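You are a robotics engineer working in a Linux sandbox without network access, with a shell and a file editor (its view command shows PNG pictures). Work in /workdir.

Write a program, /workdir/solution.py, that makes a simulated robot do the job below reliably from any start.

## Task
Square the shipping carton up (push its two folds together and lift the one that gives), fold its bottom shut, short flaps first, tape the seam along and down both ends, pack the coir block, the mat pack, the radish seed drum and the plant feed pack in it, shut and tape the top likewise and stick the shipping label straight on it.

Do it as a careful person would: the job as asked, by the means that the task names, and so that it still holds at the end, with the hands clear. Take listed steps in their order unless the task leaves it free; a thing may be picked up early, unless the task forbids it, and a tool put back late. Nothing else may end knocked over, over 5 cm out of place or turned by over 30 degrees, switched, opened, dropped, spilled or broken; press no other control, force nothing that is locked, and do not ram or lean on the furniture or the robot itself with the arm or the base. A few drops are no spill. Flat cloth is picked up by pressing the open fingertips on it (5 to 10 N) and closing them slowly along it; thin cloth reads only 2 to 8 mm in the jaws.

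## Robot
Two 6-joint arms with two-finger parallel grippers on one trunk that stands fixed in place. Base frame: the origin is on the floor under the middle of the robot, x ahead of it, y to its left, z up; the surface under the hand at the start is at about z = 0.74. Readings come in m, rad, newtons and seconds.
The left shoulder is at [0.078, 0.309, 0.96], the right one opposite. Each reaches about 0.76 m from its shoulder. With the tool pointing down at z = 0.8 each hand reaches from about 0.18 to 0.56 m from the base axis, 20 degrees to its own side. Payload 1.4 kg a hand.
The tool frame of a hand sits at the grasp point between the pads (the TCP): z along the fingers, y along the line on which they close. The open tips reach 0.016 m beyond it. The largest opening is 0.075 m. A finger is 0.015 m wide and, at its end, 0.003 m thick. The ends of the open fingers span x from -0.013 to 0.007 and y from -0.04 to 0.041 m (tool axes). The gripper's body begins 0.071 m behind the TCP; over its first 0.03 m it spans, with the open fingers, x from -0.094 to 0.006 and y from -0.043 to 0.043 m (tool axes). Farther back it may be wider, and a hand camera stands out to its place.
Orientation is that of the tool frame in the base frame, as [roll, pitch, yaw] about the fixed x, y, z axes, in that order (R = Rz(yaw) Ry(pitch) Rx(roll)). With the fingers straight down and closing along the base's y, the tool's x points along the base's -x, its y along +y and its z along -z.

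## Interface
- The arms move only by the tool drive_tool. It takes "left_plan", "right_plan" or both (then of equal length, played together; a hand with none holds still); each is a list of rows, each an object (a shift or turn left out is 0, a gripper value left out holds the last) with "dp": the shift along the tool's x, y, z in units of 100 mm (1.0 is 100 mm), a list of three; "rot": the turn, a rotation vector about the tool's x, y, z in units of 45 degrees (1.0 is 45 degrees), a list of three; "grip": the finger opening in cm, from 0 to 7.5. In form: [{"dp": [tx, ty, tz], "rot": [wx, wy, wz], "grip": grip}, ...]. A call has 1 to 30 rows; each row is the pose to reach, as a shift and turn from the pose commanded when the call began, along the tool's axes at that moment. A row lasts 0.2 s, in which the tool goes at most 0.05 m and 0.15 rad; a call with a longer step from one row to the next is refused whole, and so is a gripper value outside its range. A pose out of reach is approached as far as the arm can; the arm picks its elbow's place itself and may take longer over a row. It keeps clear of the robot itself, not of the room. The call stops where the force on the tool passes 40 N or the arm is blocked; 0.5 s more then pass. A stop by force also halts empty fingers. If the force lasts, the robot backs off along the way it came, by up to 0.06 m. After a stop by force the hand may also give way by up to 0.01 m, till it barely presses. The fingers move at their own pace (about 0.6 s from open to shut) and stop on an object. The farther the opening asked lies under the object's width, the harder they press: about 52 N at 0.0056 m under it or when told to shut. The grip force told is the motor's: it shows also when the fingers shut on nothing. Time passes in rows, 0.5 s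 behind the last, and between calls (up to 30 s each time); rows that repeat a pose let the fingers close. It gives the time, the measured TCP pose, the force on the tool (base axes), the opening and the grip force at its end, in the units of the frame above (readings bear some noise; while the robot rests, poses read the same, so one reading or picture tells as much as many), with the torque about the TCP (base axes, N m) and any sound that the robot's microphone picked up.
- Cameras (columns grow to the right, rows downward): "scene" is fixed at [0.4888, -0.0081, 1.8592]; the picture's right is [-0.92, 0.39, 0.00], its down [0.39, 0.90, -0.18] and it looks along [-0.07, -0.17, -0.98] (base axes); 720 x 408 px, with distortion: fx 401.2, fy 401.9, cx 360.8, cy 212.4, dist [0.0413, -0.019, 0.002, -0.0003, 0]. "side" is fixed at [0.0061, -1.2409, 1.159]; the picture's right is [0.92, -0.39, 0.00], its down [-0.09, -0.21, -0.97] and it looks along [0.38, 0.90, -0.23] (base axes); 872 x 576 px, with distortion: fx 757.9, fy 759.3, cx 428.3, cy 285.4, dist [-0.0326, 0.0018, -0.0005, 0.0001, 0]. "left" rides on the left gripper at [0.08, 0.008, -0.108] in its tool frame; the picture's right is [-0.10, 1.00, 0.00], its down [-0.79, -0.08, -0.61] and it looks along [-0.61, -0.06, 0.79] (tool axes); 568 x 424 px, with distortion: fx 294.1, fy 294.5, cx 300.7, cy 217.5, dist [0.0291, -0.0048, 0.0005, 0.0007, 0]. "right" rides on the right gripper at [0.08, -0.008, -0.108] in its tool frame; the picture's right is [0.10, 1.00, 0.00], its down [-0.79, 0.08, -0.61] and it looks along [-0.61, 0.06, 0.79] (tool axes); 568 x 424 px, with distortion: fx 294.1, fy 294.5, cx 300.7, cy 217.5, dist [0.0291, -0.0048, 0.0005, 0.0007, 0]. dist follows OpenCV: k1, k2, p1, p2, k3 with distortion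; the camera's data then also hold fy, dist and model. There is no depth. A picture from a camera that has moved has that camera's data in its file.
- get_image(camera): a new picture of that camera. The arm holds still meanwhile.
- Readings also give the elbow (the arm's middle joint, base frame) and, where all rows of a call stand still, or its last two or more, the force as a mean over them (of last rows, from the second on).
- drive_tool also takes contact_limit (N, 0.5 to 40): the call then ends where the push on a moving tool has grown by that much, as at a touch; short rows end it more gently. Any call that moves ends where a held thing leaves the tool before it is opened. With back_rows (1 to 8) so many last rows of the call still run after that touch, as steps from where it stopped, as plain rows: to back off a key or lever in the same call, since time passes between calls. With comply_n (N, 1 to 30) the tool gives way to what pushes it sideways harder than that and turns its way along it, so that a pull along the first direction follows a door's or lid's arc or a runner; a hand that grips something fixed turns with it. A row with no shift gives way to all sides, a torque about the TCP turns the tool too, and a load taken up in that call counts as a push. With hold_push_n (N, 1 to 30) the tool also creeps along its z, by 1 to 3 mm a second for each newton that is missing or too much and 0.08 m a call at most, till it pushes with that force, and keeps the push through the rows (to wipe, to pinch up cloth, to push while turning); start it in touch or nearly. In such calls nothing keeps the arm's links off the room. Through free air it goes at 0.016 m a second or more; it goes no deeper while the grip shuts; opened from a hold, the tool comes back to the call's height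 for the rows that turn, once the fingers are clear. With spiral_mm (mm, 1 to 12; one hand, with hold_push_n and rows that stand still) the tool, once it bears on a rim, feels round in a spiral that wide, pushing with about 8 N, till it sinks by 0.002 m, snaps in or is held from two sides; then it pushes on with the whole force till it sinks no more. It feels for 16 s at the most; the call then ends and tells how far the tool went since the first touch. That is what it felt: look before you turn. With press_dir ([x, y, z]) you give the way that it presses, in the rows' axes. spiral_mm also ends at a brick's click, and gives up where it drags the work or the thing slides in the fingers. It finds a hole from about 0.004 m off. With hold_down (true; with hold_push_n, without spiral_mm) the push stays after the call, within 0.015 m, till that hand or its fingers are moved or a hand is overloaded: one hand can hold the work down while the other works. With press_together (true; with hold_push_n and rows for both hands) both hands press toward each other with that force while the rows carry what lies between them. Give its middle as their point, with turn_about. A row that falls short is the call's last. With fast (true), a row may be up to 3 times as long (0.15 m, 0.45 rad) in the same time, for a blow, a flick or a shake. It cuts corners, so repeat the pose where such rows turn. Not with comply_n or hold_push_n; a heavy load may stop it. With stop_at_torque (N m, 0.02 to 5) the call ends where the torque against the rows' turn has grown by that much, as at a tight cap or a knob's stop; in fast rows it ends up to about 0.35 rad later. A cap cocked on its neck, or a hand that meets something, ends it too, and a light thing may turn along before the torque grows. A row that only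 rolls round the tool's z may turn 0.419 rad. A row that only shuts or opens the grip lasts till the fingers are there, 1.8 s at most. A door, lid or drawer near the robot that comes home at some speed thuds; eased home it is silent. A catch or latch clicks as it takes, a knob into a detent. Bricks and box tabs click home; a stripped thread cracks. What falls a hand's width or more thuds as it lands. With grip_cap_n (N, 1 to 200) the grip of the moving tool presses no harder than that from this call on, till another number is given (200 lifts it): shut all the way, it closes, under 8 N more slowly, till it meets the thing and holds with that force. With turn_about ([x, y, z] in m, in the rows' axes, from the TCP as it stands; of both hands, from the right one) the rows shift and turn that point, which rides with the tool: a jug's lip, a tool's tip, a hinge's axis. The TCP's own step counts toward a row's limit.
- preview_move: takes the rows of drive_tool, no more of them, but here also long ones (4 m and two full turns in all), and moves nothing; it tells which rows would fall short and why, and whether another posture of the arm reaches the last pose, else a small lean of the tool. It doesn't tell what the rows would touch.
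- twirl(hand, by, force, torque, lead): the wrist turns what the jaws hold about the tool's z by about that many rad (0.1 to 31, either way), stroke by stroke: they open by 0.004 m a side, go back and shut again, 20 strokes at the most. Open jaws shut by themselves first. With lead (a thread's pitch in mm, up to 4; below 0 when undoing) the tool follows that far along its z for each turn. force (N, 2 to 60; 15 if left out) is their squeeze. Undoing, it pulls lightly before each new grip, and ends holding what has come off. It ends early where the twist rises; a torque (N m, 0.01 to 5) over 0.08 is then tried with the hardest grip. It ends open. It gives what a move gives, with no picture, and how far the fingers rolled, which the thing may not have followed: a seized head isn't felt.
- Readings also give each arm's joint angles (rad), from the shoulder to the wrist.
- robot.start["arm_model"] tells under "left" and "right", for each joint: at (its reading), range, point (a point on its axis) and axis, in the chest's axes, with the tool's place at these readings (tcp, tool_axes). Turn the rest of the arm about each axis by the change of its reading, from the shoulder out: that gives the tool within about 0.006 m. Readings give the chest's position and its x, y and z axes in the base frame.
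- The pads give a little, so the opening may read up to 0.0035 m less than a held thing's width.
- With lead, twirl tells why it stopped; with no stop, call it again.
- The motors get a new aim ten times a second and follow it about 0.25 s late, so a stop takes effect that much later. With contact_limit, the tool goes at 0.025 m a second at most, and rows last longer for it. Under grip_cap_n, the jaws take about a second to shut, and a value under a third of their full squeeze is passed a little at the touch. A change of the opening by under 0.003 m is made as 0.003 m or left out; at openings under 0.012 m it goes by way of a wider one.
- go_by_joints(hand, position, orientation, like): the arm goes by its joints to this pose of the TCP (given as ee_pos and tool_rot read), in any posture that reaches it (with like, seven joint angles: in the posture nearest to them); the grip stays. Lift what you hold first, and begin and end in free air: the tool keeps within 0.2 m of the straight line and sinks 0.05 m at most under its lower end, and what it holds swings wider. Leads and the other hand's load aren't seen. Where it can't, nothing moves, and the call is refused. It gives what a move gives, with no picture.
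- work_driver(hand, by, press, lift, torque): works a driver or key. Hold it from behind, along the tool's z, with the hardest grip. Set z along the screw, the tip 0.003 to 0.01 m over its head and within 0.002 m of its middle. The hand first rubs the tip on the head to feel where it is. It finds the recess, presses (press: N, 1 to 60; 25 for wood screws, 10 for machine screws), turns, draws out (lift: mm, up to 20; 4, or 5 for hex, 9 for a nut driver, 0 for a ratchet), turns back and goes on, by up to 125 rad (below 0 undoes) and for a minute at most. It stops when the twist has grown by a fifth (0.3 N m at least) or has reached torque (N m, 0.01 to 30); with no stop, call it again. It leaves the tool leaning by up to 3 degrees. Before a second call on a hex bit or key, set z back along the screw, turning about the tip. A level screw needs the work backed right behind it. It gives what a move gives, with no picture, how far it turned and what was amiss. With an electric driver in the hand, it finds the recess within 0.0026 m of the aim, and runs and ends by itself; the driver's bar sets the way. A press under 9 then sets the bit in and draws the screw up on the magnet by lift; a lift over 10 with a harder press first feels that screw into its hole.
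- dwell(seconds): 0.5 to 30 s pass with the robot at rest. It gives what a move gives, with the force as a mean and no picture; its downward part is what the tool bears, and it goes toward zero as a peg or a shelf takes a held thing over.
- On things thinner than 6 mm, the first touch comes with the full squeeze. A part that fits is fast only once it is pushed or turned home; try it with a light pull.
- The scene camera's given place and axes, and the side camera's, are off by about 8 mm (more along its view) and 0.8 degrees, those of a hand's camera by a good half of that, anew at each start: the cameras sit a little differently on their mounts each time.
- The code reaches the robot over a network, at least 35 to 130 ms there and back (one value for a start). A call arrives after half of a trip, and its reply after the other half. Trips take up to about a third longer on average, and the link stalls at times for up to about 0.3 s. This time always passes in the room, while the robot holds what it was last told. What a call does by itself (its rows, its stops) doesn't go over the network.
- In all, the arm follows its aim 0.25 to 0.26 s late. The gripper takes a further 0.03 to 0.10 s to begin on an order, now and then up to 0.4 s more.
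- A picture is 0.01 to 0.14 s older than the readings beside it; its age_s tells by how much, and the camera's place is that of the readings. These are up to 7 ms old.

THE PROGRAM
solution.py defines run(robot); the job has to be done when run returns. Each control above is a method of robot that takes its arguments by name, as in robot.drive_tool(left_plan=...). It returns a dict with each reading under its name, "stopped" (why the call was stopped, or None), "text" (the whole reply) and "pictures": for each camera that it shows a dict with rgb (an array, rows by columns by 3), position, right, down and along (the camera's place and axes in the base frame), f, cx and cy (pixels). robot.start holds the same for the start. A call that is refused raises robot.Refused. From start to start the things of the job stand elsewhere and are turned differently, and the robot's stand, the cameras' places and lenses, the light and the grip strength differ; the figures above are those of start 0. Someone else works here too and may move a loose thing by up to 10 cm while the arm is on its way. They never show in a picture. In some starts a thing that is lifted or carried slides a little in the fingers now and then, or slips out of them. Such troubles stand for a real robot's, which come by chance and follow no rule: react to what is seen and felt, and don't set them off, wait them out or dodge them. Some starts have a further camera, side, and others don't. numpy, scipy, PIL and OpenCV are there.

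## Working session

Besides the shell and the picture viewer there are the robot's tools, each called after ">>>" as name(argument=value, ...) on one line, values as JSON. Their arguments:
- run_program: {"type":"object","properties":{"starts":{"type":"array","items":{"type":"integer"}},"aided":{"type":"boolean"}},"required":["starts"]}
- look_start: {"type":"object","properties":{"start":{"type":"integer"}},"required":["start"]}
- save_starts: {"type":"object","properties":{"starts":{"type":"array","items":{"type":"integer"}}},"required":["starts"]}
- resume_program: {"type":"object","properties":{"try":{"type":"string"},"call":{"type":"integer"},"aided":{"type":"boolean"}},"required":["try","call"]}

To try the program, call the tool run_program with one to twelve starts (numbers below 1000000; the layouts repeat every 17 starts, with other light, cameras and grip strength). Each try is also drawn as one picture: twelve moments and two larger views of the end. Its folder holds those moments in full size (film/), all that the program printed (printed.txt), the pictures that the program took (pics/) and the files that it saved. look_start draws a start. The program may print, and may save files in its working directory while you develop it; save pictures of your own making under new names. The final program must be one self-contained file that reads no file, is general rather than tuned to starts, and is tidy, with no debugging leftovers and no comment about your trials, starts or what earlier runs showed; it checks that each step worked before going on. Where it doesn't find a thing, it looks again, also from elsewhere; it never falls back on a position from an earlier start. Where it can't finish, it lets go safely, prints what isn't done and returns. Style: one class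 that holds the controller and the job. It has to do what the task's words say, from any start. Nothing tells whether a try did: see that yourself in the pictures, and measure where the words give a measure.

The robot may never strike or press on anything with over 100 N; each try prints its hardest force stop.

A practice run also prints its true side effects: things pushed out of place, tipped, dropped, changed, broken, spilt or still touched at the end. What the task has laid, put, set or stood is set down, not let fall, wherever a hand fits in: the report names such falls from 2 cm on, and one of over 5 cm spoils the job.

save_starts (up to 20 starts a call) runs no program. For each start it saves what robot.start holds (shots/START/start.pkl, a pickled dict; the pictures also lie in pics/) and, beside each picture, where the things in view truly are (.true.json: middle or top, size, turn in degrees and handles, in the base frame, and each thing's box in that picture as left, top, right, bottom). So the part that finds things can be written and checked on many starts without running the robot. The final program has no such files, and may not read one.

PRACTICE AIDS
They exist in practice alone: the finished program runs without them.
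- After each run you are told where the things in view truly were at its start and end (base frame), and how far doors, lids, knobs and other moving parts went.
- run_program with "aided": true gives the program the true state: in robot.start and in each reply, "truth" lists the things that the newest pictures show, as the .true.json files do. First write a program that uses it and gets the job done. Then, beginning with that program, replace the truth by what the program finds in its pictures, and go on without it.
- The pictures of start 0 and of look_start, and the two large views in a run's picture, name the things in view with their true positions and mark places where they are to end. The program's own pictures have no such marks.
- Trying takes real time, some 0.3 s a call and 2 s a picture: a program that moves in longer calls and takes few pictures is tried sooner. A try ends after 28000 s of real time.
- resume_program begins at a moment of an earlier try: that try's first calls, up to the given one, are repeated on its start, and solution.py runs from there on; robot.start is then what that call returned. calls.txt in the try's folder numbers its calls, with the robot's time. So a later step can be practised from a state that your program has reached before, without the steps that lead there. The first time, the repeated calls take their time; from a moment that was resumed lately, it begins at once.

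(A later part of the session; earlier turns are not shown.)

View /workdir/runs/111_start139/film.png

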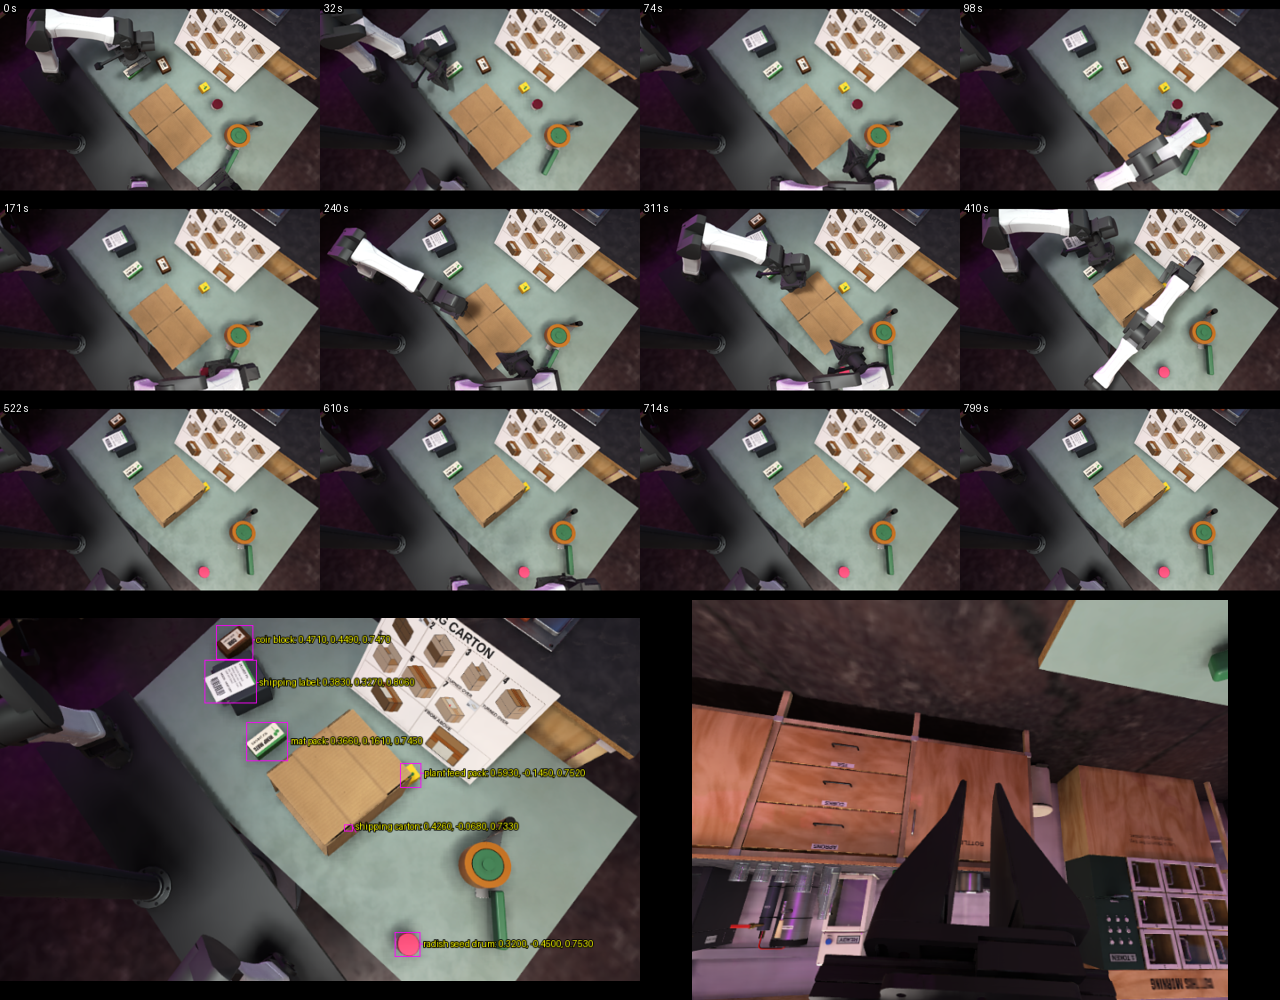

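```bash
cd /workdir && ./S 111_start139 | cut -c1-190 | head -40; grep -n "spot plan\|confirm" runs/111_start139/log.txt | cut -c1-120 | awk 'NR<45' | tr '\n' '|' 
```

```text
   calibrated 0.836
   =79
   work [0.425, -0.03] -24.0 1.099 0.096 0.018 0.009 {'c': (0.13, 88, '425,-30,861'), 'r': 'lr tumble:1489', 'a': 'lr fold_pair:1524', 'g': 'rl guide_gun:1689'}
   squaring [0.43, -0.16, 0.74] -90.0 0.477 0.922 0.253 0.009 0.077 {'r': 'l carry_carton:1451', 'g': 'l carry_carton:1444', 'a': 'r lay_out:1322'}
>> moving the radish seed drum aside
   confirm radi 0.99/1.0 err -4,-4,3 -0
   carton 0.95/410 at 338,-178,740 y-90 w2 0,0,0,0 0,0,0,0 err 0,0,2 max 3
   =100
   squaring [0.43, -0.16, 0.74] -90.0 0.472 0.919 0.253 0.009 0.077 {'r': 'l carry_carton:1451', 'g': 'l carry_carton:1444', 'a': 'r lay_out:1322'}
>> moving the coir block aside
   confirm coir 0.85/1.0 err -3,0,3 1
   carton 0.95/413 at 338,-179,740 y-90 w2 0,0,0,0 0,0,0,0 err 0,-1,3 max 3
   =121
   squaring [0.43, -0.16, 0.74] -90.0 0.473 0.92 0.253 0.009 0.077 {'r': 'l carry_carton:1451', 'g': 'l carry_carton:1444', 'a': 'r lay_out:1322'}
>> laying the tape gun ready
   confirm None
   carton 0.95/407 at 338,-179,741 y-90 w2 0,0,0,0 0,0,0,0 err 1,-1,3 max 4
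   =142
   squaring [0.43, -0.16, 0.741] -90.0 0.47 0.919 0.253 0.009 0.077 {'r': 'l carry_carton:1451', 'g': 'l carry_carton:1444', 'a': 'lr lay_out:1324'}
>> sliding the carton
   confirm 0.84/257 at 339,-178,739 y-90 w2 0,0,0,0 0,0,0,0 err 1,0,1 max 2
   carton 0.95/426 at 429,-163,740 y-90 w2 0,0,0,0 0,0,0,0 err 1,0,3 max 3
   =160
   squaring [0.429, -0.163, 0.74] -89.566 0.0 -0.723 0.255 0.009 0.123 {'r': 'l carry_carton:1451', 'g': 'l carry_carton:1444', 'a': 'l carry_carton:1451'}
>> squaring the carton
   confirm 0.96/320 at 428,-162,740 y-89 w1 0,0,0,0 0,0,0,0 err 1,1,3 max 3
   carton 0.85/433 at 438,-67,813 y-89 w93 2,0,0,0 2,1,0,1 err 0,1,3 max 3
   =200
   squaring [0.438, -0.067, 0.813] -89.166 0.0 -6.221 0.276 0.011 0.152 {'r': 'l carry_carton:1446', 'g': 'l carry_carton:1444', 'a': 'l carry_carton:1446'}
>> moving the plant feed pack aside
   confirm plan 0.64/1.0 NO err -3,-4,3 2
TROUBLE the plant feed pack is not where it was relocate:1991 pick:1857 confirm:1300
   carton 0.87/421 at 425,-63,814 y-89 w92 3,0,0,1 3,0,-3,1 err -1,1,4 max 4
TROUBLE the plant feed pack is nowhere to be seen hunt:1133
TROUBLE the plant feed pack is nowhere to be seen hunt:1133
TROUBLE the plant feed pack is nowhere to be seen hunt:1133
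EXC looking for the plant feed pack does not work work_on:2335 persist:2308
real 1240 cpu 182 clock 799.4
12:   spot plan 0.88/1.0 err -9,-8,9 4|49:   spot plan 0.88/1.0 err -1,0,3 4|57:   confirm radi 0.99/1.0 err -4,-4,3 -0|75:   spot plan 0.89/1.0 err -1,0,3 4|82:   confirm coir 0.85/1.0 err -3,0,3 1|100:   spot plan 0.88/1.0 err -1,0,3 4|107:   confirm None|126:   spot plan 0.88/1.0 err -1,0,3 3|133:   confirm 0.84/257 at 339,-178,739 y-90 w2 0,0,0,0 0,0,0,0 err 1,0,1 max 2|148:   spot plan 0.89/1.0 err -1,0,3 4|155:   confirm 0.96/320 at 428,-162,740 y-89 w1 0,0,0,0 0,0,0,0 err 1,1,3 max 3|200:   spot plan 0.56/0.3 NO err 0,2,3 13|201:   spot plan 0.56/0.3 NO err 0,2,3 13|209:   confirm plan 0.64/1.0 NO err -3,-4,3 2|210:   spot plan 0.58/0.3 NO err 3,5,3 22|211:TROUBLE the plant feed pack is not where it was relocate:1991 pick:1857 confirm:1300|232:   spot plan 0.72/0.6 NO err -2,1,3 5|233:   spot plan 0.72/0.6 NO err -2,1,3 5|236:   spot plan 0.72/0.6 NO err -2,1,3 5|238:   spot plan 0.69/0.6 NO err -2,1,3 6|240:   spot plan 0.69/0.5 NO err -1,0,3 9|243:   spot plan 0.69/0.5 NO err -1,0,3 9|246:   spot plan 0.69/0.5 NO err -1,0,3 9|248:   spot plan 0.69/0.5 NO err -1,0,3 9|251:   spot plan 0.69/0.5 NO err -1,0,3 9|254:   spot plan 0.73/0.6 NO err -1,0,3 4|256:   spot plan 0.73/0.6 NO err -1,0,3 4|259:   spot plan 0.73/0.6 NO err -1,0,3 4|261:   spot plan 0.73/0.6 NO err -1,0,3 4|264:   spot plan 0.73/0.6 NO err -1,0,3 4|267:   spot plan 0.73/0.6 NO err -1,0,3 4|280:   spot plan 0.72/0.6 NO err -2,1,3 6|282:   spot plan 0.72/0.6 NO err -3,0,3 8|284:   spot plan 0.71/0.5 NO err 0,1,3 9|287:   spot plan 0.71/0.5 NO err 0,1,3 9|290:   spot plan 0.71/0.5 NO err 0,1,3 9|292:   spot plan 0.71/0.5 NO err 0,1,3 9|295:   spot plan 0.71/0.5 NO err 0,1,3 9|298:   spot plan 0.74/0.6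 NO err -1,0,3 4|300:   spot plan 0.74/0.6 NO err -1,0,3 4|303:   spot plan 0.74/0.6 NO err -1,0,3 4|305:   spot plan 0.74/0.6 NO err -1,0,3 4|308:   spot plan 0.74/0.6 NO err -1,0,3 4|311:   spot plan 0.74/0.6 NO err -1,0,3 4|
```

```bash
cd /workdir && cat src/40_look.py && sed -n 1,135p src/20_vision.py
```

```text
    # ------------------------------------------------------------ looking

    def look(self, camera):
        if camera in SIDE:
            self.wait(0.5)
        return self.view(camera, self.robot.get_image(camera=camera)["pictures"][camera])

    def view(self, camera, picture):
        """A picture with its camera's data and a mask of the pixels that the robot does not hide."""
        view = Record(camera=camera, maps={}, rgb=np.ascontiguousarray(picture["rgb"], np.uint8),
                      K=vec((picture["f"], 0, picture["cx"]), (0, picture.get("fy", picture["f"]), picture["cy"]), Z),
                      dist=np.array(picture.get("dist", np.zeros(5)), float), p=np.array(picture["position"], float),
                      R=spin(unspin(np.column_stack([picture["right"], picture["down"], picture["along"]]))))
        view.given = view.p, view.R
        if camera in SIDE:
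            if camera not in self.lenses:
                p, R = self.read_pose(camera)
                self.lenses[camera] = changed(view, rgb=view.rgb[..., 0] * 0, p=R.T @ (view.p - p), R=R.T @ view.R)
            R = view.R @ self.lenses[camera].R.T
            view.q = inverse(view.p - R @ self.lenses[camera].p, R, camera)[0]
        self.locate(view)
        hidden = np.zeros(view.rgb.shape[:2], np.uint8)
        if camera in SIDE:
            p, R = true_forward(view.q, camera, self.arms[camera].error)
            for part in gripper_outline(self.gap(camera)):
                cv2.fillConvexPoly(hidden, cv2.convexHull(project(view, p + part @ R.T).astype(np.int32)), 1)
            hidden = cv2.dilate(hidden, np.ones((15, 15) if self.mounts[camera].any() else (35, 35), np.uint8))
        for hand in set(SIDE) - {camera}:
            balls = self.balls(hand, self.joints(hand), self.gap(hand))
            for pixel, depth, radius in zip(project(view, balls[:, :3]), (balls[:, :3] - view.p) @ view.R[:, 2], balls[:, 3]):
                if depth > 0.06:
                    cv2.circle(hidden, pixel.astype(int).tolist(), int(view.K[0, 0] * (radius + 0.01) / depth), 1, -1)
        view.open = np.float32(np.pad(1 - hidden[3:-3, 3:-3], 3) * (nearness(view, ROBOT_BODY[:1]) == 0))
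        return changed(view, nearness=0 * view.open, tints=relative_tints(view, self.table_z), warmth=warmth(view.rgb))

    def locate(self, view, error=None, mount=None):
        """Sets a view's camera where the calibration says that it is."""
        mount = self.mounts[view.camera] if mount is None else mount
        p, R = view.given
        if view.camera in SIDE:
            lens = self.lenses[view.camera]
            p, R = true_forward(view.q, view.camera, self.arms[view.camera].error if error is None else error)
            p, R = p + R @ lens.p, R @ lens.R
        view.p, view.R = p + R @ mount[:3], R @ spin(mount[3:])
        return view

    def survey_poses(self, hand, count):
        """Varied postures from which a hand's camera sees the flat carton; the first shows the most of it."""
        carton, lens, random = self.things["carton"], self.lenses[hand], np.random.default_rng(1)
        yaw, tilt, roll, distance, along, across = random.uniform((-180, 0, -180, 0.17, -0.1, -0.06),
                                                                  (180, 50, 180, 0.42, 0.1, 0.06), (6000, 6)).T
        sight = rot(Z, yaw) @ rot(Y, -tilt) @ DOWN @ rot(Z, roll)
        R = sight @ rot(Y, 22)
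        p = carton.p + np.c_[along, across] @ carton.R.T[:2] - distance[:, None] * sight[..., 2] - R @ lens.p
        q, room = true_inverse(p, R, hand, self.arms[hand].error)
        rim = vec(*[(a, b, 0) for a in (-0.18, 0.18) for b in (-0.1, 0, 0.1)],
                  *[(a, b, 0) for b in (-0.125, 0.125) for a in (-0.14, 0, 0.14)]) @ carton.R.T + carton.p
        column, row = np.moveaxis(project(lens, (rim - p[:, None]) @ R) - lens.K[:2, 2], -1, 0)
        seen = (np.abs(column + 15) < 250) & (row > -190) & (row < np.minimum(np.abs(column + 15) * 1.5 - 80, 90))
        keep = np.flatnonzero((room > 0.15) & (seen.reshape(-1, 4, 3).any(2).sum(1) >= 3))[:700]
        keep = keep[self.clearance(hand, self.balls(hand, q[keep], 0)) > 0.055]
        if len(keep) < count:
            raise Trouble("the carton cannot be looked at")
        chosen = [keep[np.argmax(seen[keep].sum(1) - tilt[keep] / 30 - np.abs(q[keep, 5]))]]
        apart = norm((q[:, None][keep] - q[keep]) * vec(2, 2, 2, 1.2, 1.2, 0.8))
        while len(chosen) < count:
            chosen.append(keep[apart[np.searchsorted(keep, chosen)].min(0).argmax()])
        tour = [chosen.pop(0)]
        while chosen:
            chosen.sort(key=lambda k: np.abs(q[k] - q[tour[-1]]).max())
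            tour.append(chosen.pop(0))
        return [Way(p[k], R[k], 0.0) for k in tour]

    def calibrate(self, views, loose=0.03):
        """Fits the errors of arms and cameras, the table's height and the flat carton's place to its outline."""
        carton, table_z = self.things["carton"], self.table_z
        plates = list(carton_plates(carton).values())
        arm_spread = np.r_[vec(1, 1, 1, 4, 2, 2) * DEG, [0.005] * 3, [0.6 * DEG] * 3, 0.08]
        usual = vec(0, 0.5, 1.8, 0.84, 1.57, 0)
        mount_spread = np.r_[[0.004] * 3, [0.4 * DEG] * 3]
        spread = np.r_[arm_spread, arm_spread, mount_spread, mount_spread, 2 * mount_spread, [loose] * 3, 3 * loose]

        def adopt(x):
            for hand, error in zip(SIDE, x[:26].reshape(2, 13).copy()):
                error[6:9] += forward(usual, hand)[0] - true_forward(usual, hand, error * (np.arange(13) // 3 != 2))[0]
                self.arms[hand].error = error
            self.mounts = dict(zip(self.mounts, x[26:44].reshape(3, 6)))
            self.table_z = table_z + x[46]
            self.things["carton"] = changed(carton, p=carton.p + x[44:47], R=spin(x[47] * Z) @ carton.R)
            for view in views:
                self.locate(view)
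            return self.things["carton"]

        def misses(x):
            now = adopt(x)
            return np.concatenate([((project(view, now.p + points @ now.R.T) - found) * normal).sum(1)
                                   for view, points, found, normal in matches])

        x = np.zeros(len(spread))
        for reach in (80, 60, 40, 25, 12, 6, 4, 3):
            now, matches = adopt(x), []
            boxes = placed(plates, now.p, now.R)
            for view in views:
                which, local, normal = outline(view, boxes)
                pixels = project(view, spots(boxes, which, local))
                offset, fall = find_steps(view, pixels, normal, reach if view.camera in SIDE else min(reach, 10))
                good = fall > 0.2
                matches.append((view, spots(plates, which, local)[good], (pixels + offset[:, None] * normal)[good], normal[good]))
            x = improve(misses, x, spread, reach / 4, 0.15)
        return np.mean(np.abs(misses(x)) < 1.5)

    def aim_camera(self, hand, point, sight, distance):
        """Turns a hand's camera on a point, along about that line of sight."""
        random = np.random.default_rng(self.seed)
        off = random.normal(0, 1, (3000, 3)) * random.uniform(0, 0.4, (3000, 1))
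        line, far = unit(unit(sight) + off), random.uniform(0.85, 1.5, 3000)
        R = leaning(heading(line), np.arccos(-line[:, 2]) / DEG, heading(line) + random.normal(0, 50, 3000)) @ rot(Y, 26)
        p = point - (distance * far)[:, None] * line - R @ self.lenses[hand].p
        cost = (norm(off) / 0.3) ** 2 + (3 * far - 3) ** 2 + 0.5 * np.abs(inverse(p, R, hand)[0][:, 5])
        self.travel(**{hand: self.rate(hand, p[:, None], R[:, None], 0.0, cost, ample=0.06)[0].ways[0]._replace(grip=0.0)})



# ---------------------------------------------------------------- pictures

def project(view, points):
    """Pixels of points; those behind the camera or far outside its field land outside the picture."""
    local = (points - view.p) @ view.R
    x, y = np.moveaxis(np.clip(local[..., :2] / np.maximum(local[..., 2:], 1e-3), -1.6, 1.6), -1, 0)
    (k1, k2, p1, p2, k3), r2 = view.dist, x * x + y * y
    near = np.minimum(r2, 2.0)
    gain = 1 + near * (k1 + near * (k2 + near * k3))
    bent = np.stack([x * gain + 2 * p1 * x * y + p2 * (r2 + 2 * x * x),
                     y * gain + 2 * p2 * x * y + p1 * (r2 + 2 * y * y)], -1)
    return bent * np.diag(view.K)[:2] + view.K[:2, 2]


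def rays(view, pixels):
    flat = cv2.undistortPoints(np.asarray(pixels, float).reshape(-1, 1, 2), view.K, view.dist).reshape(-1, 2)
    return np.c_[flat, np.ones(len(flat))] @ view.R.T


def on_level(view, pixels, z):
    along = rays(view, pixels)
    return view.p + along * ((z - view.p[2]) / np.minimum(along[:, 2:], -0.02))


def sample(image, pixels):
    """Values of an image at any array of pixels; zero outside it."""
    flat = np.asarray(pixels, np.float32).reshape(-1, 2)
    rows = np.pad(flat, ((0, 256 - len(flat) % 256), (0, 0))).reshape(-1, 256, 2)
    values = cv2.remap(image, rows, None, cv2.INTER_LINEAR).reshape((-1,) + image.shape[2:])
    return values[:len(flat)].reshape(np.shape(pixels)[:-1] + image.shape[2:])


def gripper_outline(grip):
    """Corners of the convex parts of a gripper that its own camera sees, in the tool's axes."""
    parts = [vec(*product((0.008, -0.06), (-0.05, 0.05), (-0.069, -0.125)))]
    for s in (-1, 1):
        a, b, c = s * grip / 2, s * (grip / 2 + 0.003), s * (grip / 2 + 0.027)
        parts.append(vec((0.006, a, 0.017), (0.006, b, 0.017), (-0.012, a, 0.017),
                         *product((0.008, -0.094), (a, c), (-0.062, -0.072))))
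    return parts


def tints(rgb):
    """Log brightness, redness and blueness."""
    red, green, blue = np.moveaxis(np.log(rgb.astype(np.float32) + 8), -1, 0)
    return np.stack([red, red - green, blue - green], -1)


def warmth(rgb):
    return np.clip(tints(rgb) @ np.float32((0, 1, -1)), -0.05, 0.65)


def lattice(box, count=2):
    return box.centre + (np.column_stack(grid(*[np.linspace(-1, 1, count)] * 3)) * box.half) @ box.axes.T


def first_hits(eye, along, boxes, shrink=0.0004):
    """How many of its lengths each ray from an eye goes before it meets one of the boxes."""
    nearest = np.full(along.shape[:-1], np.inf)
    for box in boxes:
        start, way = ((eye - box.centre) @ box.axes)[:, None], box.axes.T @ along.T + 1e-9
        a, b = ((side * (box.half[:, None] - shrink) - start) / way for side in (-1, 1))
        entry = np.maximum(np.minimum(a, b).max(0), 1e-3)
        nearest = np.where(entry < np.minimum(np.maximum(a, b).min(0), nearest), entry, nearest)
    return nearest


def behind(eye, points, boxes):
    return first_hits(eye, points - eye, boxes) < 1


def outline(view, boxes, spacing=0.008):
    """Points on the silhouette of boxes: the box, the place in it (from -1 to 1) and the outward way in the picture."""
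    which, local, along, outward = [], [], [], []
    for k, box in enumerate(boxes):
        eye = (view.p - box.centre) @ box.axes / box.half
        for axis, s, t in product(range(3), (-1, 1), (-1, 1)):
            a, b, count = s * EYE[axis - 1], t * EYE[axis - 2], int(2 * box.half[axis] / spacing)
            if (eye @ a > 1) != (eye @ b > 1):
                local += [a + b + EYE[axis] * ((2 * n + 1) / count - 1) for n in range(count)]
                which, along = which + [k] * count, along + [box.axes[:, axis]] * count
                outward += [box.axes @ (a + b)] * count
    which, local = np.array(which), np.array(local)
    points = spots(boxes, which, local)
    away = unit(np.cross(points - view.p, along))
    away *= np.sign((away * outward).sum(1))[:, None]
    pixels = project(view, points)
    normal = unit(project(view, points + 1e-4 * np.array(along)) - pixels)[:, ::-1] * (1, -1)
    normal *= np.sign((normal * (project(view, points + 1e-4 * away) - pixels)).sum(1))[:, None]
    free = ~behind(view.p, 2 * (points + 0.0008 * away) - view.p, boxes)
    return which[free], local[free], normal[free]


def spots(boxes, which, local):
    centre, half, axes = (np.array(part)[which] for part in zip(*boxes))
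    return centre + apply(axes, local * half)


def find_steps(view, pixels, normal, reach):
    """How far along each normal the warmth of the card falls off most steeply, and by how much."""
    width = 1 + reach / 12
    offsets = np.arange(-int(reach + 3 * width), int(reach + 3 * width) + 0.1, 0.5)
    line = pixels[:, None] + offsets[:, None] * normal[:, None]
    fall = -gaussian_filter1d(sample(view.warmth, line), 2 * width, order=1) * 5 * width
    valid = minimum_filter1d(sample(view.open, line), int(8 * width))
    best = np.clip((fall * valid * np.exp(-0.5 * (offsets / reach) ** 2)).argmax(1), 1, len(offsets) - 2)
    a, b, c = (fall[np.arange(len(best)), best + k] for k in (-1, 0, 1))
    peak = valid[np.arange(len(best)), best] * (np.abs(offsets[best]) <= reach)
    return offsets[best] + np.clip((a - c) / np.minimum(a - 2 * b + c, -1e-6) / 4, -1, 1), b * peak


def edginess(view, points, along):
    """How clearly the picture shows an edge through or close by each point that runs along the given way."""
    if "edges" not in view.maps:
        view.maps["edges"] = cv2.GaussianBlur(np.log(view.rgb.astype(np.float32) + 20), (0, 0), 0.8)
    pixels = project(view, points)
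    way = unit(project(view, points + 1e-4 * along) - pixels)
    reach = 3 if view.camera in SIDE else 2
    line = pixels + np.arange(-reach, reach + 1)[:, None, None] * way[:, ::-1] * (1, -1)
    colours = sample(view.maps["edges"], line + vec(-3, 0, 3)[:, None, None, None] * way)
    steps = colours[:, 2:] - colours[:, :-2]
    return np.clip((norm(steps.mean(0)) - norm(steps.std(0))).max(0) / 0.25, 0, 1)


def improve(misses, x, spread, scale, trust=1.0):
    """One robust least-squares step on x, whose parts are known to lie within about spread of zero."""
    miss = misses(x)
    slope = np.column_stack([(misses(x + 1e-3 * step) - miss) / 1e-3 for step in np.diag(spread)])
    step = np.zeros(len(x))
    for _ in range(4):
        weighted = slope.T * trust / (scale ** 2 + (miss + slope @ step) ** 2)
        step = -np.linalg.solve(weighted @ slope + np.eye(len(x)), weighted @ miss + x / spread)
    return x + step * spread
```

```bash
cd /workdir && grep -n "SURE" src/25_looks.py; ./Q 111_start133 '>> packing the radish' '>> packing the plant' | grep -E "^>>|pack |slot|!|TROUBLE|confirm|relocate" | cut -c1-210 | head -50
```

```text
46:SURE = {"leaflet": 0.5, "carton": 0.72, "table": 0.45, "feeder": 0.72, "gun": 0.72,
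>> packing the radish seed drum
   slot [270.0,30.0,5.0,.0,.0,.008,1.0]
   slot [180.0,10.0,.0,8.0,.0,.005,1.0]
   pack left .639 [.6,.011,.24,.016]
   confirm radi 1.00/1.0 err -2,0,-1 -0
    ! left hand out of reach,approached as far as the arm can : row 4 (row 4: the arm would meet the robot's body; short by .008 m and .0 rad)
TROUBLE a move was cut short: left hand out of reach,approached as far as the arm can pack:2031 pick:1858 move:696 play:2381 play:720 send:2377 send:745
>> packing the radish seed drum
   slot [270.0,30.0,5.0,.0,.0,.008,1.0]
   slot [180.0,.0,.0,8.0,.0,.005,1.0]
   pack left .669 [.7,.011,.24,.018]
   confirm radi .99/1.0 err -2,-1,-1 -0
    ! left hand out of reach,approached as far as the arm can : row 4 (row 4: the arm would meet the robot's body; short by .008 m and .0 rad)
TROUBLE a move was cut short: left hand out of reach,approached as far as the arm can pack:2031 pick:1858 move:696 play:2381 play:720 send:2377 send:745
>> packing the radish seed drum
   slot [270.0,30.0,5.0,.0,.0,.009,1.0]
   slot [270.0,-30.0,.0,-4.0,.0,.005,1.2]
   pack left .712 [.7,.011,.23,.018]
   confirm radi .99/1.0 err -2,-1,-1 -0
    ! left hand out of reach,approached as far as the arm can : row 4 (row 4: the arm would meet the robot's body; short by .014 m and .0 rad)
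TROUBLE a move was cut short: left hand out of reach,approached as far as the arm can pack:2031 pick:1858 move:696 play:2381 play:720 send:2377 send:745
>> packing the radish seed drum
   slot [270.0,30.0,5.0,.0,.0,.009,1.0]
   slot [180.0,.0,.0,8.0,.0,.006,1.0]
   pack left .684 [.7,.011,.23,.018]
   confirm radi .99/1.0 err -2,1,-1 -0
    ! left hand out of reach,approached as far as the arm can : row 3 (row 3: the arm would meet the robot's body; short by .004 m and .0 rad)
TROUBLE a move was cut short: left hand out of reach,approached as far as the arm can pack:2031 pick:1858 move:696 play:2381 play:720 send:2377 send:745
>> packing the radish seed drum
   slot [270.0,30.0,5.0,.0,.0,.008,1.0]
   slot [180.0,.0,.0,8.0,.0,.005,1.0]
   pack left .689 [.7,.011,.24,.019]
   confirm radi .99/1.0 err -2,0,-1 -0
    ! left hand out of reach,approached as far as the arm can : row 4 (row 4: the arm would meet the robot's body; short by .01 m and .0 rad)
TROUBLE a move was cut short: left hand out of reach,approached as far as the arm can pack:2031 pick:1858 move:696 play:2381 play:720 send:2377 send:745
>> packing the radish seed drum
   slot [270.0,30.0,5.0,.0,.0,.008,1.0]
   slot [180.0,10.0,.0,8.0,.0,.005,1.0]
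   pack right .57 [.6,.009,.49,.015]
   confirm radi .94/1.0 err -3,-2,-1 -0
   confirm .95/127 at 423,-29,786 y91 w92 90,90,90,90 0,1,2,0 err 3,3,1 max 4
>> packing the plant feed pack
```

```bash
cd /workdir && ./Q 111_start145 '>> packing the coir' '>> packing the mat' | grep -E "^>>|^==|pack |!|TROUBLE|confirm|relocate" | cut -c1-170 | head -30; grep "spot coir" runs/111_start145/log.txt | tail -32 | cut -c9-60 | tr '\n' '|'
```

```text
>> packing the coir block
   pack left 19.936 None
   relocate left [.425,.375,.736] 3.087 2.643 .022
   confirm coir .70/1.0 NO err 10,4,3 3
TROUBLE the coir block is not where it was pack:2034 relocate:1991 pick:1857 confirm:1300
== 550 packing the coir block
>> packing the coir block
   pack left 21.384 None
   relocate left [.425,.375,.736] 3.005 2.563 .018
   confirm coir .71/1.0 NO err 8,4,3 3
== 571 packing the coir block
>> packing the coir block
   pack left 5.337 [5.3,.002,.12,.034]
   confirm coir .83/1.0 NO err 4,-1,3 -0
TROUBLE the coir block is not where it was pack:2031 pick:1857 confirm:1300
== 598 packing the coir block
>> packing the coir block
   pack left 5.333 [5.3,.002,.13,.032]
   confirm coir .83/1.0 NO err 2,0,3 -0
   confirm .61/225 at 410,-30,790 y-88 w90 90,90,56,54 -2,0,0,0 err -1,-5,4 max 5
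== 624 packing the coir block
>> packing the radish seed drum
   pack right .643 [.6,.009,.42,.031]
   confirm radi .95/1.0 err -1,1,3 -0
   confirm .73/150 at 412,-30,789 y-87 w90 90,90,56,54 0,0,2,-1 err 1,-3,3 max 4
== 650 packing the radish seed drum
>> packing the plant feed pack
   pack left .202 [.2,.014,.22,.02]
   confirm plan .19/1.0 NO err 51,-36,3 -4
TROUBLE the plant feed pack has moved pack:2031 pick:1857 confirm:1302
coir 0.49/0.3 NO err 1,5,3 2|coir 0.49/0.3 NO err 1,5,3 3|coir 0.49/0.3 NO err 1,5,3 3|coir 0.49/0.3 NO err 1,6,3 3|coir 0.47/0.1 NO err -12,40,3 36|coir 0.78/1.0 err 1,0,3 0|coir 0.79/1.0 err 1,0,3 0|coir 0.49/0.2 NO err -1,3,3 1|coir 0.49/0.2 NO err -1,5,3 -11|coir 0.80/1.0 err 1,0,3 1|coir 0.80/1.0 err 1,0,3 1|coir 0.80/1.0 err 1,0,3 2|coir 0.80/1.0 err 1,0,3 2|coir 0.80/1.0 err 1,0,3 1|coir 0.80/1.0 err 1,0,3 1|coir 0.80/1.0 err 1,0,3 2|coir 0.80/1.0 err 1,0,3 1|coir 0.80/1.0 err 1,0,3 1|coir 0.80/1.0 err 1,0,3 1|coir 0.64/1.0 NO err 8,2,3 1|coir 0.80/1.0 err 1,0,3 1|coir 0.80/1.0 err 1,0,3 2|coir 0.76/1.0 err 1,1,3 1|coir 0.62/1.0 NO err 6,2,3 1|coir 0.00/0.0 NO|coir 0.00/0.0 NO|coir 0.63/1.0 NO err 5,-3,3 -0|coir 0.43/0.0 NO err 0,9,3 3|coir 0.00/0.0 NO|coir 0.83/1.0 err 1,-1,3 2|coir 0.73/1.0 err 1,-2,3 1|coir 0.68/1.0 err 3,-2,3 -0|
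```

```bash
cd /workdir; ./Q 111_start133 '>> packing the radish' '>> packing the plant' | head -12 | cut -c1-150; grep -n "ROBOT_BODY =" -A4 src/*.py | cut -c1-220; grep -n "def link_balls" -A22 src/*.py | cut -d- -f3- | cut -c1-200; grep -B1 "meet the robot's body" runs/1[01]*_start*/log.txt | grep -v "^--" | grep "meet the" | cut -d: -f1 | sort | uniq -c
```

```text
>> packing the radish seed drum
   slot [270.0,30.0,5.0,.0,.0,.008,1.0]
   slot [180.0,10.0,.0,8.0,.0,.005,1.0]
   pack left .639 [.6,.011,.24,.016]
517 R 316,-389,1027 e0,2,2 r0 F5,0,3 g0
518 L 250,-117,836 e0,2,-2 r1 F-1,-1,2 g75
   confirm radi 1.00/1.0 err -2,0,-1 -0
522 L 249,-124,808 e0,0,0 r0 F0,1,3 g75
    ! left hand out of reach,approached as far as the arm can : row 4 (row 4: the arm would meet the robot's body; short by .008 m and .0 rad)
TROUBLE a move was cut short: left hand out of reach,approached as far as the arm can pack:2031 pick:1858 move:696 play:2381 play:720 send:2377 send:7
523 L 249,-125,808 e0,-1,0 r0 F1,1,3 g75 R 316,-389,1027 e0,1,1 r0 F3,-3,0 g0
524 L 249,-125,808 e0,-1,0 r0 F1,0,2 g75
src/00_geometry.py:109:ROBOT_BODY = [Box(vec(0.045, 0, 0.848), vec(0.12, 0.433, 0.02), EYE),
src/00_geometry.py-110-              Box(vec(-0.02, 0, 1.1), vec(0.05, 0.05, 0.6), EYE),
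src/00_geometry.py-111-              Box(vec(0.065, 0.3, 0.93), vec(0.05, 0.05, 0.065), EYE),
src/00_geometry.py-112-              Box(vec(0.065, -0.3, 0.93), vec(0.05, 0.05, 0.065), EYE)]
src/00_geometry.py-113-
src/00_geometry.py:200:def link_balls(hand, grip):
    """Balls that fill the four links, each in its own axes; the fingers come last."""
    line, gap = np.linspace, grip / 2
    tool = [line((-0.044, 0, -0.172, 0.032), (-0.044, 0, -0.112, 0.032), 3),
            line((-0.01, 0, -0.128, 0.007), (0.07, 0, -0.128, 0.007), 9), [(0.09, 0.008 * SIDE[hand], -0.124, 0.016)]]
    tool += [line((-0.08, y, -0.085, 0.016), (-0.008, y, -0.085, 0.016), 4) for y in (-0.028, 0.028)]
    for s in (-1, 1):
        tool += [line((-0.005, s * (gap + 0.011), -0.06, 0.013), (-0.08, s * (gap + 0.011), -0.06, 0.013), 3),
                 line((-0.002, s * (gap + 0.007), -0.035, 0.009), (-0.053, s * (gap + 0.007), -0.037, 0.009), 3)]
    for s in (-1, 1):
        tool += [[(0.001, s * (gap + 0.004), -0.012, 0.006), (-0.029, s * (gap + 0.004), -0.012, 0.006),
                  (-0.002, s * (gap + 0.002), 0.011, 0.005)]]
    return [line((0, 0, 0.09, 0.042), (0, 0, 0.264, 0.046), 5),
            line((-0.06, 0, 0.02, 0.036), (-0.06, 0, 0.2, 0.032), 6),
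            vec((0, -0.012, 0, 0.036), (0, 0.012, 0, 0.036), (-0.045, 0, 0.035, 0.026), (-0.068, 0, WRIST, 0.036)),
            np.vstack(tool)]


FINGER_BALLS = 6
      1 runs/109_start116/log.txt
      4 runs/110_start146/log.txt
      5 runs/111_start133/log.txt
```

```bash
cd /workdir && cat > /tmp/t3.py <<'E'
import sys; sys.path.insert(0,'/workdir')
from off import *
import re
r='111_start133'
L=open(f'runs/{r}/log.txt').read()
ms=[int(m) for m in re.findall(r'== (\d+) [^\n]*\n(?:   [^\n]*\n)*>> packing the radish',L)]
print(ms)
for m in ms[:1]+ms[2:4]:
    s=mark(r,m); s.rehearsal=None; name='radish seed drum'
    put=s.slot_pose('left',name); p=s.pinch('left',name,put.offset,put.tilt,12); w=p.ways[0]
    print(w.p,heading(w.R[:,0]),w.R[:,2])
    for dz in (0,0.808-w.p[2]):
        q=true_inverse(w.p+dz*Z,w.R,'left',s.arms['left'].error)[0]; b=s.balls('left',q,0.075)
        g=np.array([box_distance(b[5:,:3],box)-b[5:,3] for box in ROBOT_BODY]); k=np.argsort(g.min(0))[:4]
        print(round(dz,3),q,[(int(i+5),int(g[:,i].argmin()),round(float(g[:,i].min()),3),b[i+5,:3].round(3).tolist()) for i in k])
E
OMP_NUM_THREADS=1 python3 /tmp/t3.py 2>&1 | grep -v slot | tail -20 | cut -c1-300; grep -B3 "meet the robot's body" runs/109_start116/log.txt | cut -c1-160
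```

```text
[516, 540, 564, 588, 612, 636]
[ 0.25  -0.123  0.778] 87.64670313389178 [-0.004 -0.087 -0.996]
0 [ 1.225  0.98   1.132  0.851  1.548 -0.352] [(38, 0, 0.021, [0.199, -0.195, 0.845]), (37, 0, 0.022, [0.2, -0.158, 0.841]), (36, 0, 0.024, [0.202, -0.121, 0.838]), (41, 0, 0.031, [0.204, -0.17, 0.819])]
0.03 [ 1.224  0.939  1.087  0.937  1.548 -0.353] [(38, 0, 0.021, [0.199, -0.195, 0.875]), (37, 0, 0.022, [0.2, -0.158, 0.871]), (36, 0, 0.024, [0.202, -0.121, 0.868]), (41, 0, 0.03, [0.204, -0.17, 0.849])]
[ 0.244 -0.129  0.778] 117.64670313389176 [ 0.04  -0.077 -0.996]
0 [1.209 1.006 1.082 0.869 1.592 0.154] [(36, 0, 0.023, [0.201, -0.151, 0.838]), (27, 0, 0.031, [0.205, -0.036, 0.894]), (39, 0, 0.033, [0.205, -0.149, 0.813]), (31, 0, 0.039, [0.22, -0.143, 0.863])]
0.03 [1.209 0.966 1.035 0.956 1.592 0.154] [(36, 0, 0.023, [0.201, -0.151, 0.868]), (39, 0, 0.031, [0.205, -0.149, 0.843]), (48, 0, 0.037, [0.207, -0.146, 0.82]), (37, 0, 0.041, [0.219, -0.184, 0.871])]
[ 0.244 -0.129  0.778] 117.64670313389176 [ 0.04  -0.077 -0.996]
0 [1.211 1.006 1.082 0.869 1.592 0.156] [(36, 0, 0.023, [0.201, -0.152, 0.838]), (27, 0, 0.031, [0.204, -0.037, 0.894]), (39, 0, 0.033, [0.204, -0.149, 0.813]), (31, 0, 0.038, [0.219, -0.143, 0.863])]
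0.03 [1.21  0.967 1.035 0.956 1.592 0.155] [(36, 0, 0.023, [0.201, -0.152, 0.868]), (39, 0, 0.03, [0.204, -0.149, 0.843]), (48, 0, 0.036, [0.206, -0.147, 0.82]), (37, 0, 0.04, [0.218, -0.185, 0.871])]
 580 1041s L 246,-118,846 e-3,5,-6 r2 F-5,15,-1 g75
   confirm plan 1.00/1.0 err -1,-1,1 -1
 584 1044s L 240,-131,803 e0,0,0 r0 F2,0,4 g75
    ! left hand out of reach, approached as far as the arm can : row 6 (row 6: the arm would meet the robot's body; short by 0.008 m and 0.0 rad)
```

```bash
cd /workdir && cat > /tmp/t4.py <<'E'
import sys; sys.path.insert(0,'/workdir')
from off import *
import off, re
out={}
for d in sorted(glob.glob('runs/11[01]_start*')+glob.glob('runs/109_start*')):
    r=d[5:]; L=open(d+'/log.txt').read()
    for m,name in re.findall(r'== (\d+) [^\n]*\n(?:   [^\n]*\n)*>> (?:packing|moving) the ([a-z ]*?)(?: aside)?\n',L):
        s=mark(r,int(m)); s.rehearsal=None
        if name not in s.things: continue
        for h in SIDE:
            try: out[r,m,name,h]=s.pinch(h,name).cost, s.things[name].p[:2]
            except Trouble: pass
pickle.dump(out,open(sys.argv[1],'wb')); print(len(out))
E
export OMP_NUM_THREADS=1; time python3 /tmp/t4.py /tmp/pin0.pk | tail -1
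python3 - <<'E'
from ed import *
sub('''        best = self.rate(hand, (tip - R @ TIP)[:, None], R[:, None], 0.075, cost, ("table",), (name, "arm"), ample=0.015, spare=0.2)[0]
''','''        best = self.rate(hand, (tip - R @ TIP)[:, None], R[:, None], 0.075, cost + 0.4 * self.tries[hand, name], ("table",), (name, "arm"),
                         [[ROBOT_BODY[0]._replace(half=ROBOT_BODY[0].half + 0.022)]], ample=0.015, spare=0.2)[0]
''')
sub('''        self.travel(**{hand: self.raised(hand, Way(way.p - 0.045 * way.R[:, 2], way.R, 0.075), 0.015)})
        way = way._replace(p=way.p + self.confirm(name, hand).p - good.p)
        self.move(0.06, **{hand: way})
        self.grasp(hand, name, hold, size[1], 20)
''','''        self.travel(**{hand: self.raised(hand, Way(way.p - 0.045 * way.R[:, 2], way.R, 0.075), 0.015)})
        way = way._replace(p=way.p + self.confirm(name, hand).p - good.p)
        self.tries[hand, name] += 1
        self.move(0.06, **{hand: way})
        self.grasp(hand, name, hold, size[1], 20)
        del self.tries[hand, name]
''')
E
python3 /tmp/t4.py /tmp/pin1.pk | tail -1; python3 - <<'E'
import pickle
a,b=(pickle.load(open(f'/tmp/pin{k}.pk','rb')) for k in (0,1))
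for k in a:
    if abs(a[k][0]-b[k][0])>0.3: print(k,a[k][1].round(2),round(a[k][0],1),round(b[k][0],1))
E
```

```text
397
397
('109_start115', '666', 'plant feed pack', 'left') [ 0.25 -0.15] 0.8 2.5
('109_start115', '666', 'plant feed pack', 'right') [ 0.25 -0.15] 0.1 1.5
('109_start116', '102', 'plant feed pack', 'left') [ 0.27 -0.25] 0.9 1.3
('109_start116', '445', 'mat pack', 'right') [0.33 0.18] 0.6 1.2
('109_start116', '578', 'plant feed pack', 'right') [ 0.25 -0.12] 0.8 1.3
('109_start116', '602', 'plant feed pack', 'left') [ 0.24 -0.13] 0.0 1.9
('109_start118', '458', 'mat pack', 'right') [0.31 0.26] 1.3 3.1
('109_start121', '476', 'mat pack', 'right') [0.28 0.18] 2.1 3.6
('111_start132', '611', 'plant feed pack', 'left') [ 0.25 -0.15] 1.0 2.5
('111_start132', '611', 'plant feed pack', 'right') [ 0.25 -0.15] 0.1 2.1
('111_start133', '464', 'mat pack', 'right') [0.33 0.18] 0.4 1.0
('111_start133', '516', 'radish seed drum', 'left') [ 0.25 -0.12] 0.0 1.0
('111_start133', '540', 'radish seed drum', 'left') [ 0.25 -0.13] 0.0 1.1
('111_start133', '564', 'radish seed drum', 'left') [ 0.25 -0.13] 0.0 1.1
('111_start133', '588', 'radish seed drum', 'left') [ 0.24 -0.13] 0.0 1.2
('111_start133', '588', 'radish seed drum', 'right') [ 0.24 -0.13] 0.0 0.3
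('111_start133', '612', 'radish seed drum', 'left') [ 0.25 -0.13] 0.0 1.1
('111_start133', '636', 'radish seed drum', 'left') [ 0.25 -0.13] 0.0 1.1
('111_start135', '480', 'mat pack', 'right') [0.31 0.26] 1.3 3.8
('111_start138', '492', 'mat pack', 'right') [0.28 0.18] 2.1 3.9
real	0m33.209s
user	0m29.123s
sys	0m1.293s
```

```bash
cd /workdir && python3 - <<'E'
from ed import *
sub('''        best = self.rate(hand, (tip - R @ TIP)[:, None], R[:, None], 0.075, cost + 0.4 * self.tries[hand, name], ("table",), (name, "arm"),
                         [[ROBOT_BODY[0]._replace(half=ROBOT_BODY[0].half + 0.022)]], ample=0.015, spare=0.2)[0]
''','''        failures = self.tries[hand, name]
        wide_berth = [[ROBOT_BODY[0]._replace(half=ROBOT_BODY[0].half + 0.022)]] if failures else None
        best = self.rate(hand, (tip - R @ TIP)[:, None], R[:, None], 0.075, cost + 0.4 * failures, ("table",), (name, "arm"), wide_berth, 0.015, 0.2)[0]
''')
sub('''            if found.sure and (checked or name not in GOODS):
                return
''','''            half_hidden = checked and 0.3 < found.seen <= 0.7 and found.score > SURE[name] and norm(found.p - guess) < 0.012
            if half_hidden or found.sure and (checked or name not in GOODS):
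                return
''')
sub('''        found = {}
        for name in GOODS.keys() & self.things.keys():''','''        found, margin = {}, 0.012 if self.things["carton"].angle < 5 else 0.005
        for name in GOODS.keys() & self.things.keys():''')
sub("max(0.012 - 0.005 * tries, 0.003)","max(margin - 0.005 * tries, 0.003)")
E
sed -n 46,48p src/25_looks.py; grep -n "def search" -A48 src/25_looks.py | cut -d- -f2- | cut -c1-200
```

```text
SURE = {"leaflet": 0.5, "carton": 0.72, "table": 0.45, "feeder": 0.72, "gun": 0.72,
        "coir block": 0.66, "mat pack": 0.66, "radish seed drum": 0.72, "plant feed pack": 0.66}

121:def search(views, looks, z, allowed, yaws=range(0, 360, 15)):
    """The pose at which the pictures look most like a thing, among the places that are allowed."""
    random, (colour, points) = np.random.default_rng(3), looks[0]
    size = max(norm(part[:, :2]).max() for _, part in looks)
    x, y = grid(np.arange(0, 1.2, 0.005), np.arange(-0.9, 0.9, 0.005))
    seeds = np.c_[x, y, 0 * x + z + points[0, 2]]
    seeds = seeds[likeness(views, [(colour, ZERO[None])], np.c_[seeds, x])[0] > 0.5]
    if not len(seeds):
        return Record(p=ZERO, score=0, seen=0)
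    yaw = random.choice(yaws, 40000)
    poses = np.c_[random.choice(seeds, 40000) - apply(rot(Z, yaw), random.choice(points, 40000)), yaw]
    poses[:, 2] = z
    poses = poses[allowed(poses[:, :3])][:5000]
    if len(poses) < 8:
        return Record(p=ZERO, score=0, seen=0)
    for step, kept in zip(np.geomspace(0.004 + size / 15, 0.0004, 9), (24, 12, 8, 4, 4, 4, 4, 4, 1)):
        score, seen = likeness(views, looks, poses)
        order = np.argsort(-score * allowed(poses[:, :3]))
        best = poses[order[:kept]]
        poses = np.vstack([best, random.choice(best, 60 * kept) + random.normal(0, step, (60 * kept, 4)) * (1, 1, 0, 1 / size / DEG)])
    return Record(p=best[0, :3], R=rot(Z, best[0, 3]), score=score[order[0]], seen=seen[order[0]])


def trace(view, good):
    """The pose near a known one at which the silhouette of one of the goods is sharpest; shadows are soft and do not mislead it."""
    boxes, turns, rises = solid(good), 4, 5 * int(unit(view.p - good.p)[2] < 0.55)
    if is_round(good):
        boxes, turns = [Box(boxes[0].centre, boxes[0].half * (0.98, 0.26, 1), rot(Z, angle)) for angle in range(0, 180, 30)], 0
    which, local, normal = outline(view, boxes, 0.004)
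    points, best = spots(boxes, which, local) - good.p, np.zeros(4)

    def sharpness(moves):
        pixels = project(view, (good.p + moves[:, :3])[:, None] + points @ rot(Z, -moves[:, 3]))
        outer, inner = (sample(view.tints, pixels + side * normal) for side in (1.5, -1.5))
        shown = sample(view.open, pixels + 3 * normal)
        return (np.tanh(norm(outer - inner) ** 2 / 0.025) * shown).sum(1) / np.maximum(shown.sum(1), 0.6 * len(points))

    if not len(points):
        return None
    for step, count in ((vec(0.0015, 0.0015, 0.0015, 3), 14), (vec(0.0004, 0.0004, 0.0003, 0.6), 4)):
        moves = best + step * np.column_stack(grid(*[range(-n, n + 1) for n in (count, count, rises, turns)]))
        score = np.concatenate([sharpness(some) for some in np.array_split(moves, 20)])
        best = moves[score.argmax()]
    return changed(good, p=good.p + best[:3], R=rot(Z, best[3]) @ good.R, score=score.max())
```

```bash
cd /workdir; ./mk - && export OMP_NUM_THREADS=1 && ./dry.py 3 2>&1 | tail -3 | cut -c1-200
```

```text
The carton is packed, taped and labelled.
3 406 23 steps DONE real 62 cpu 59 clock 827.4
```

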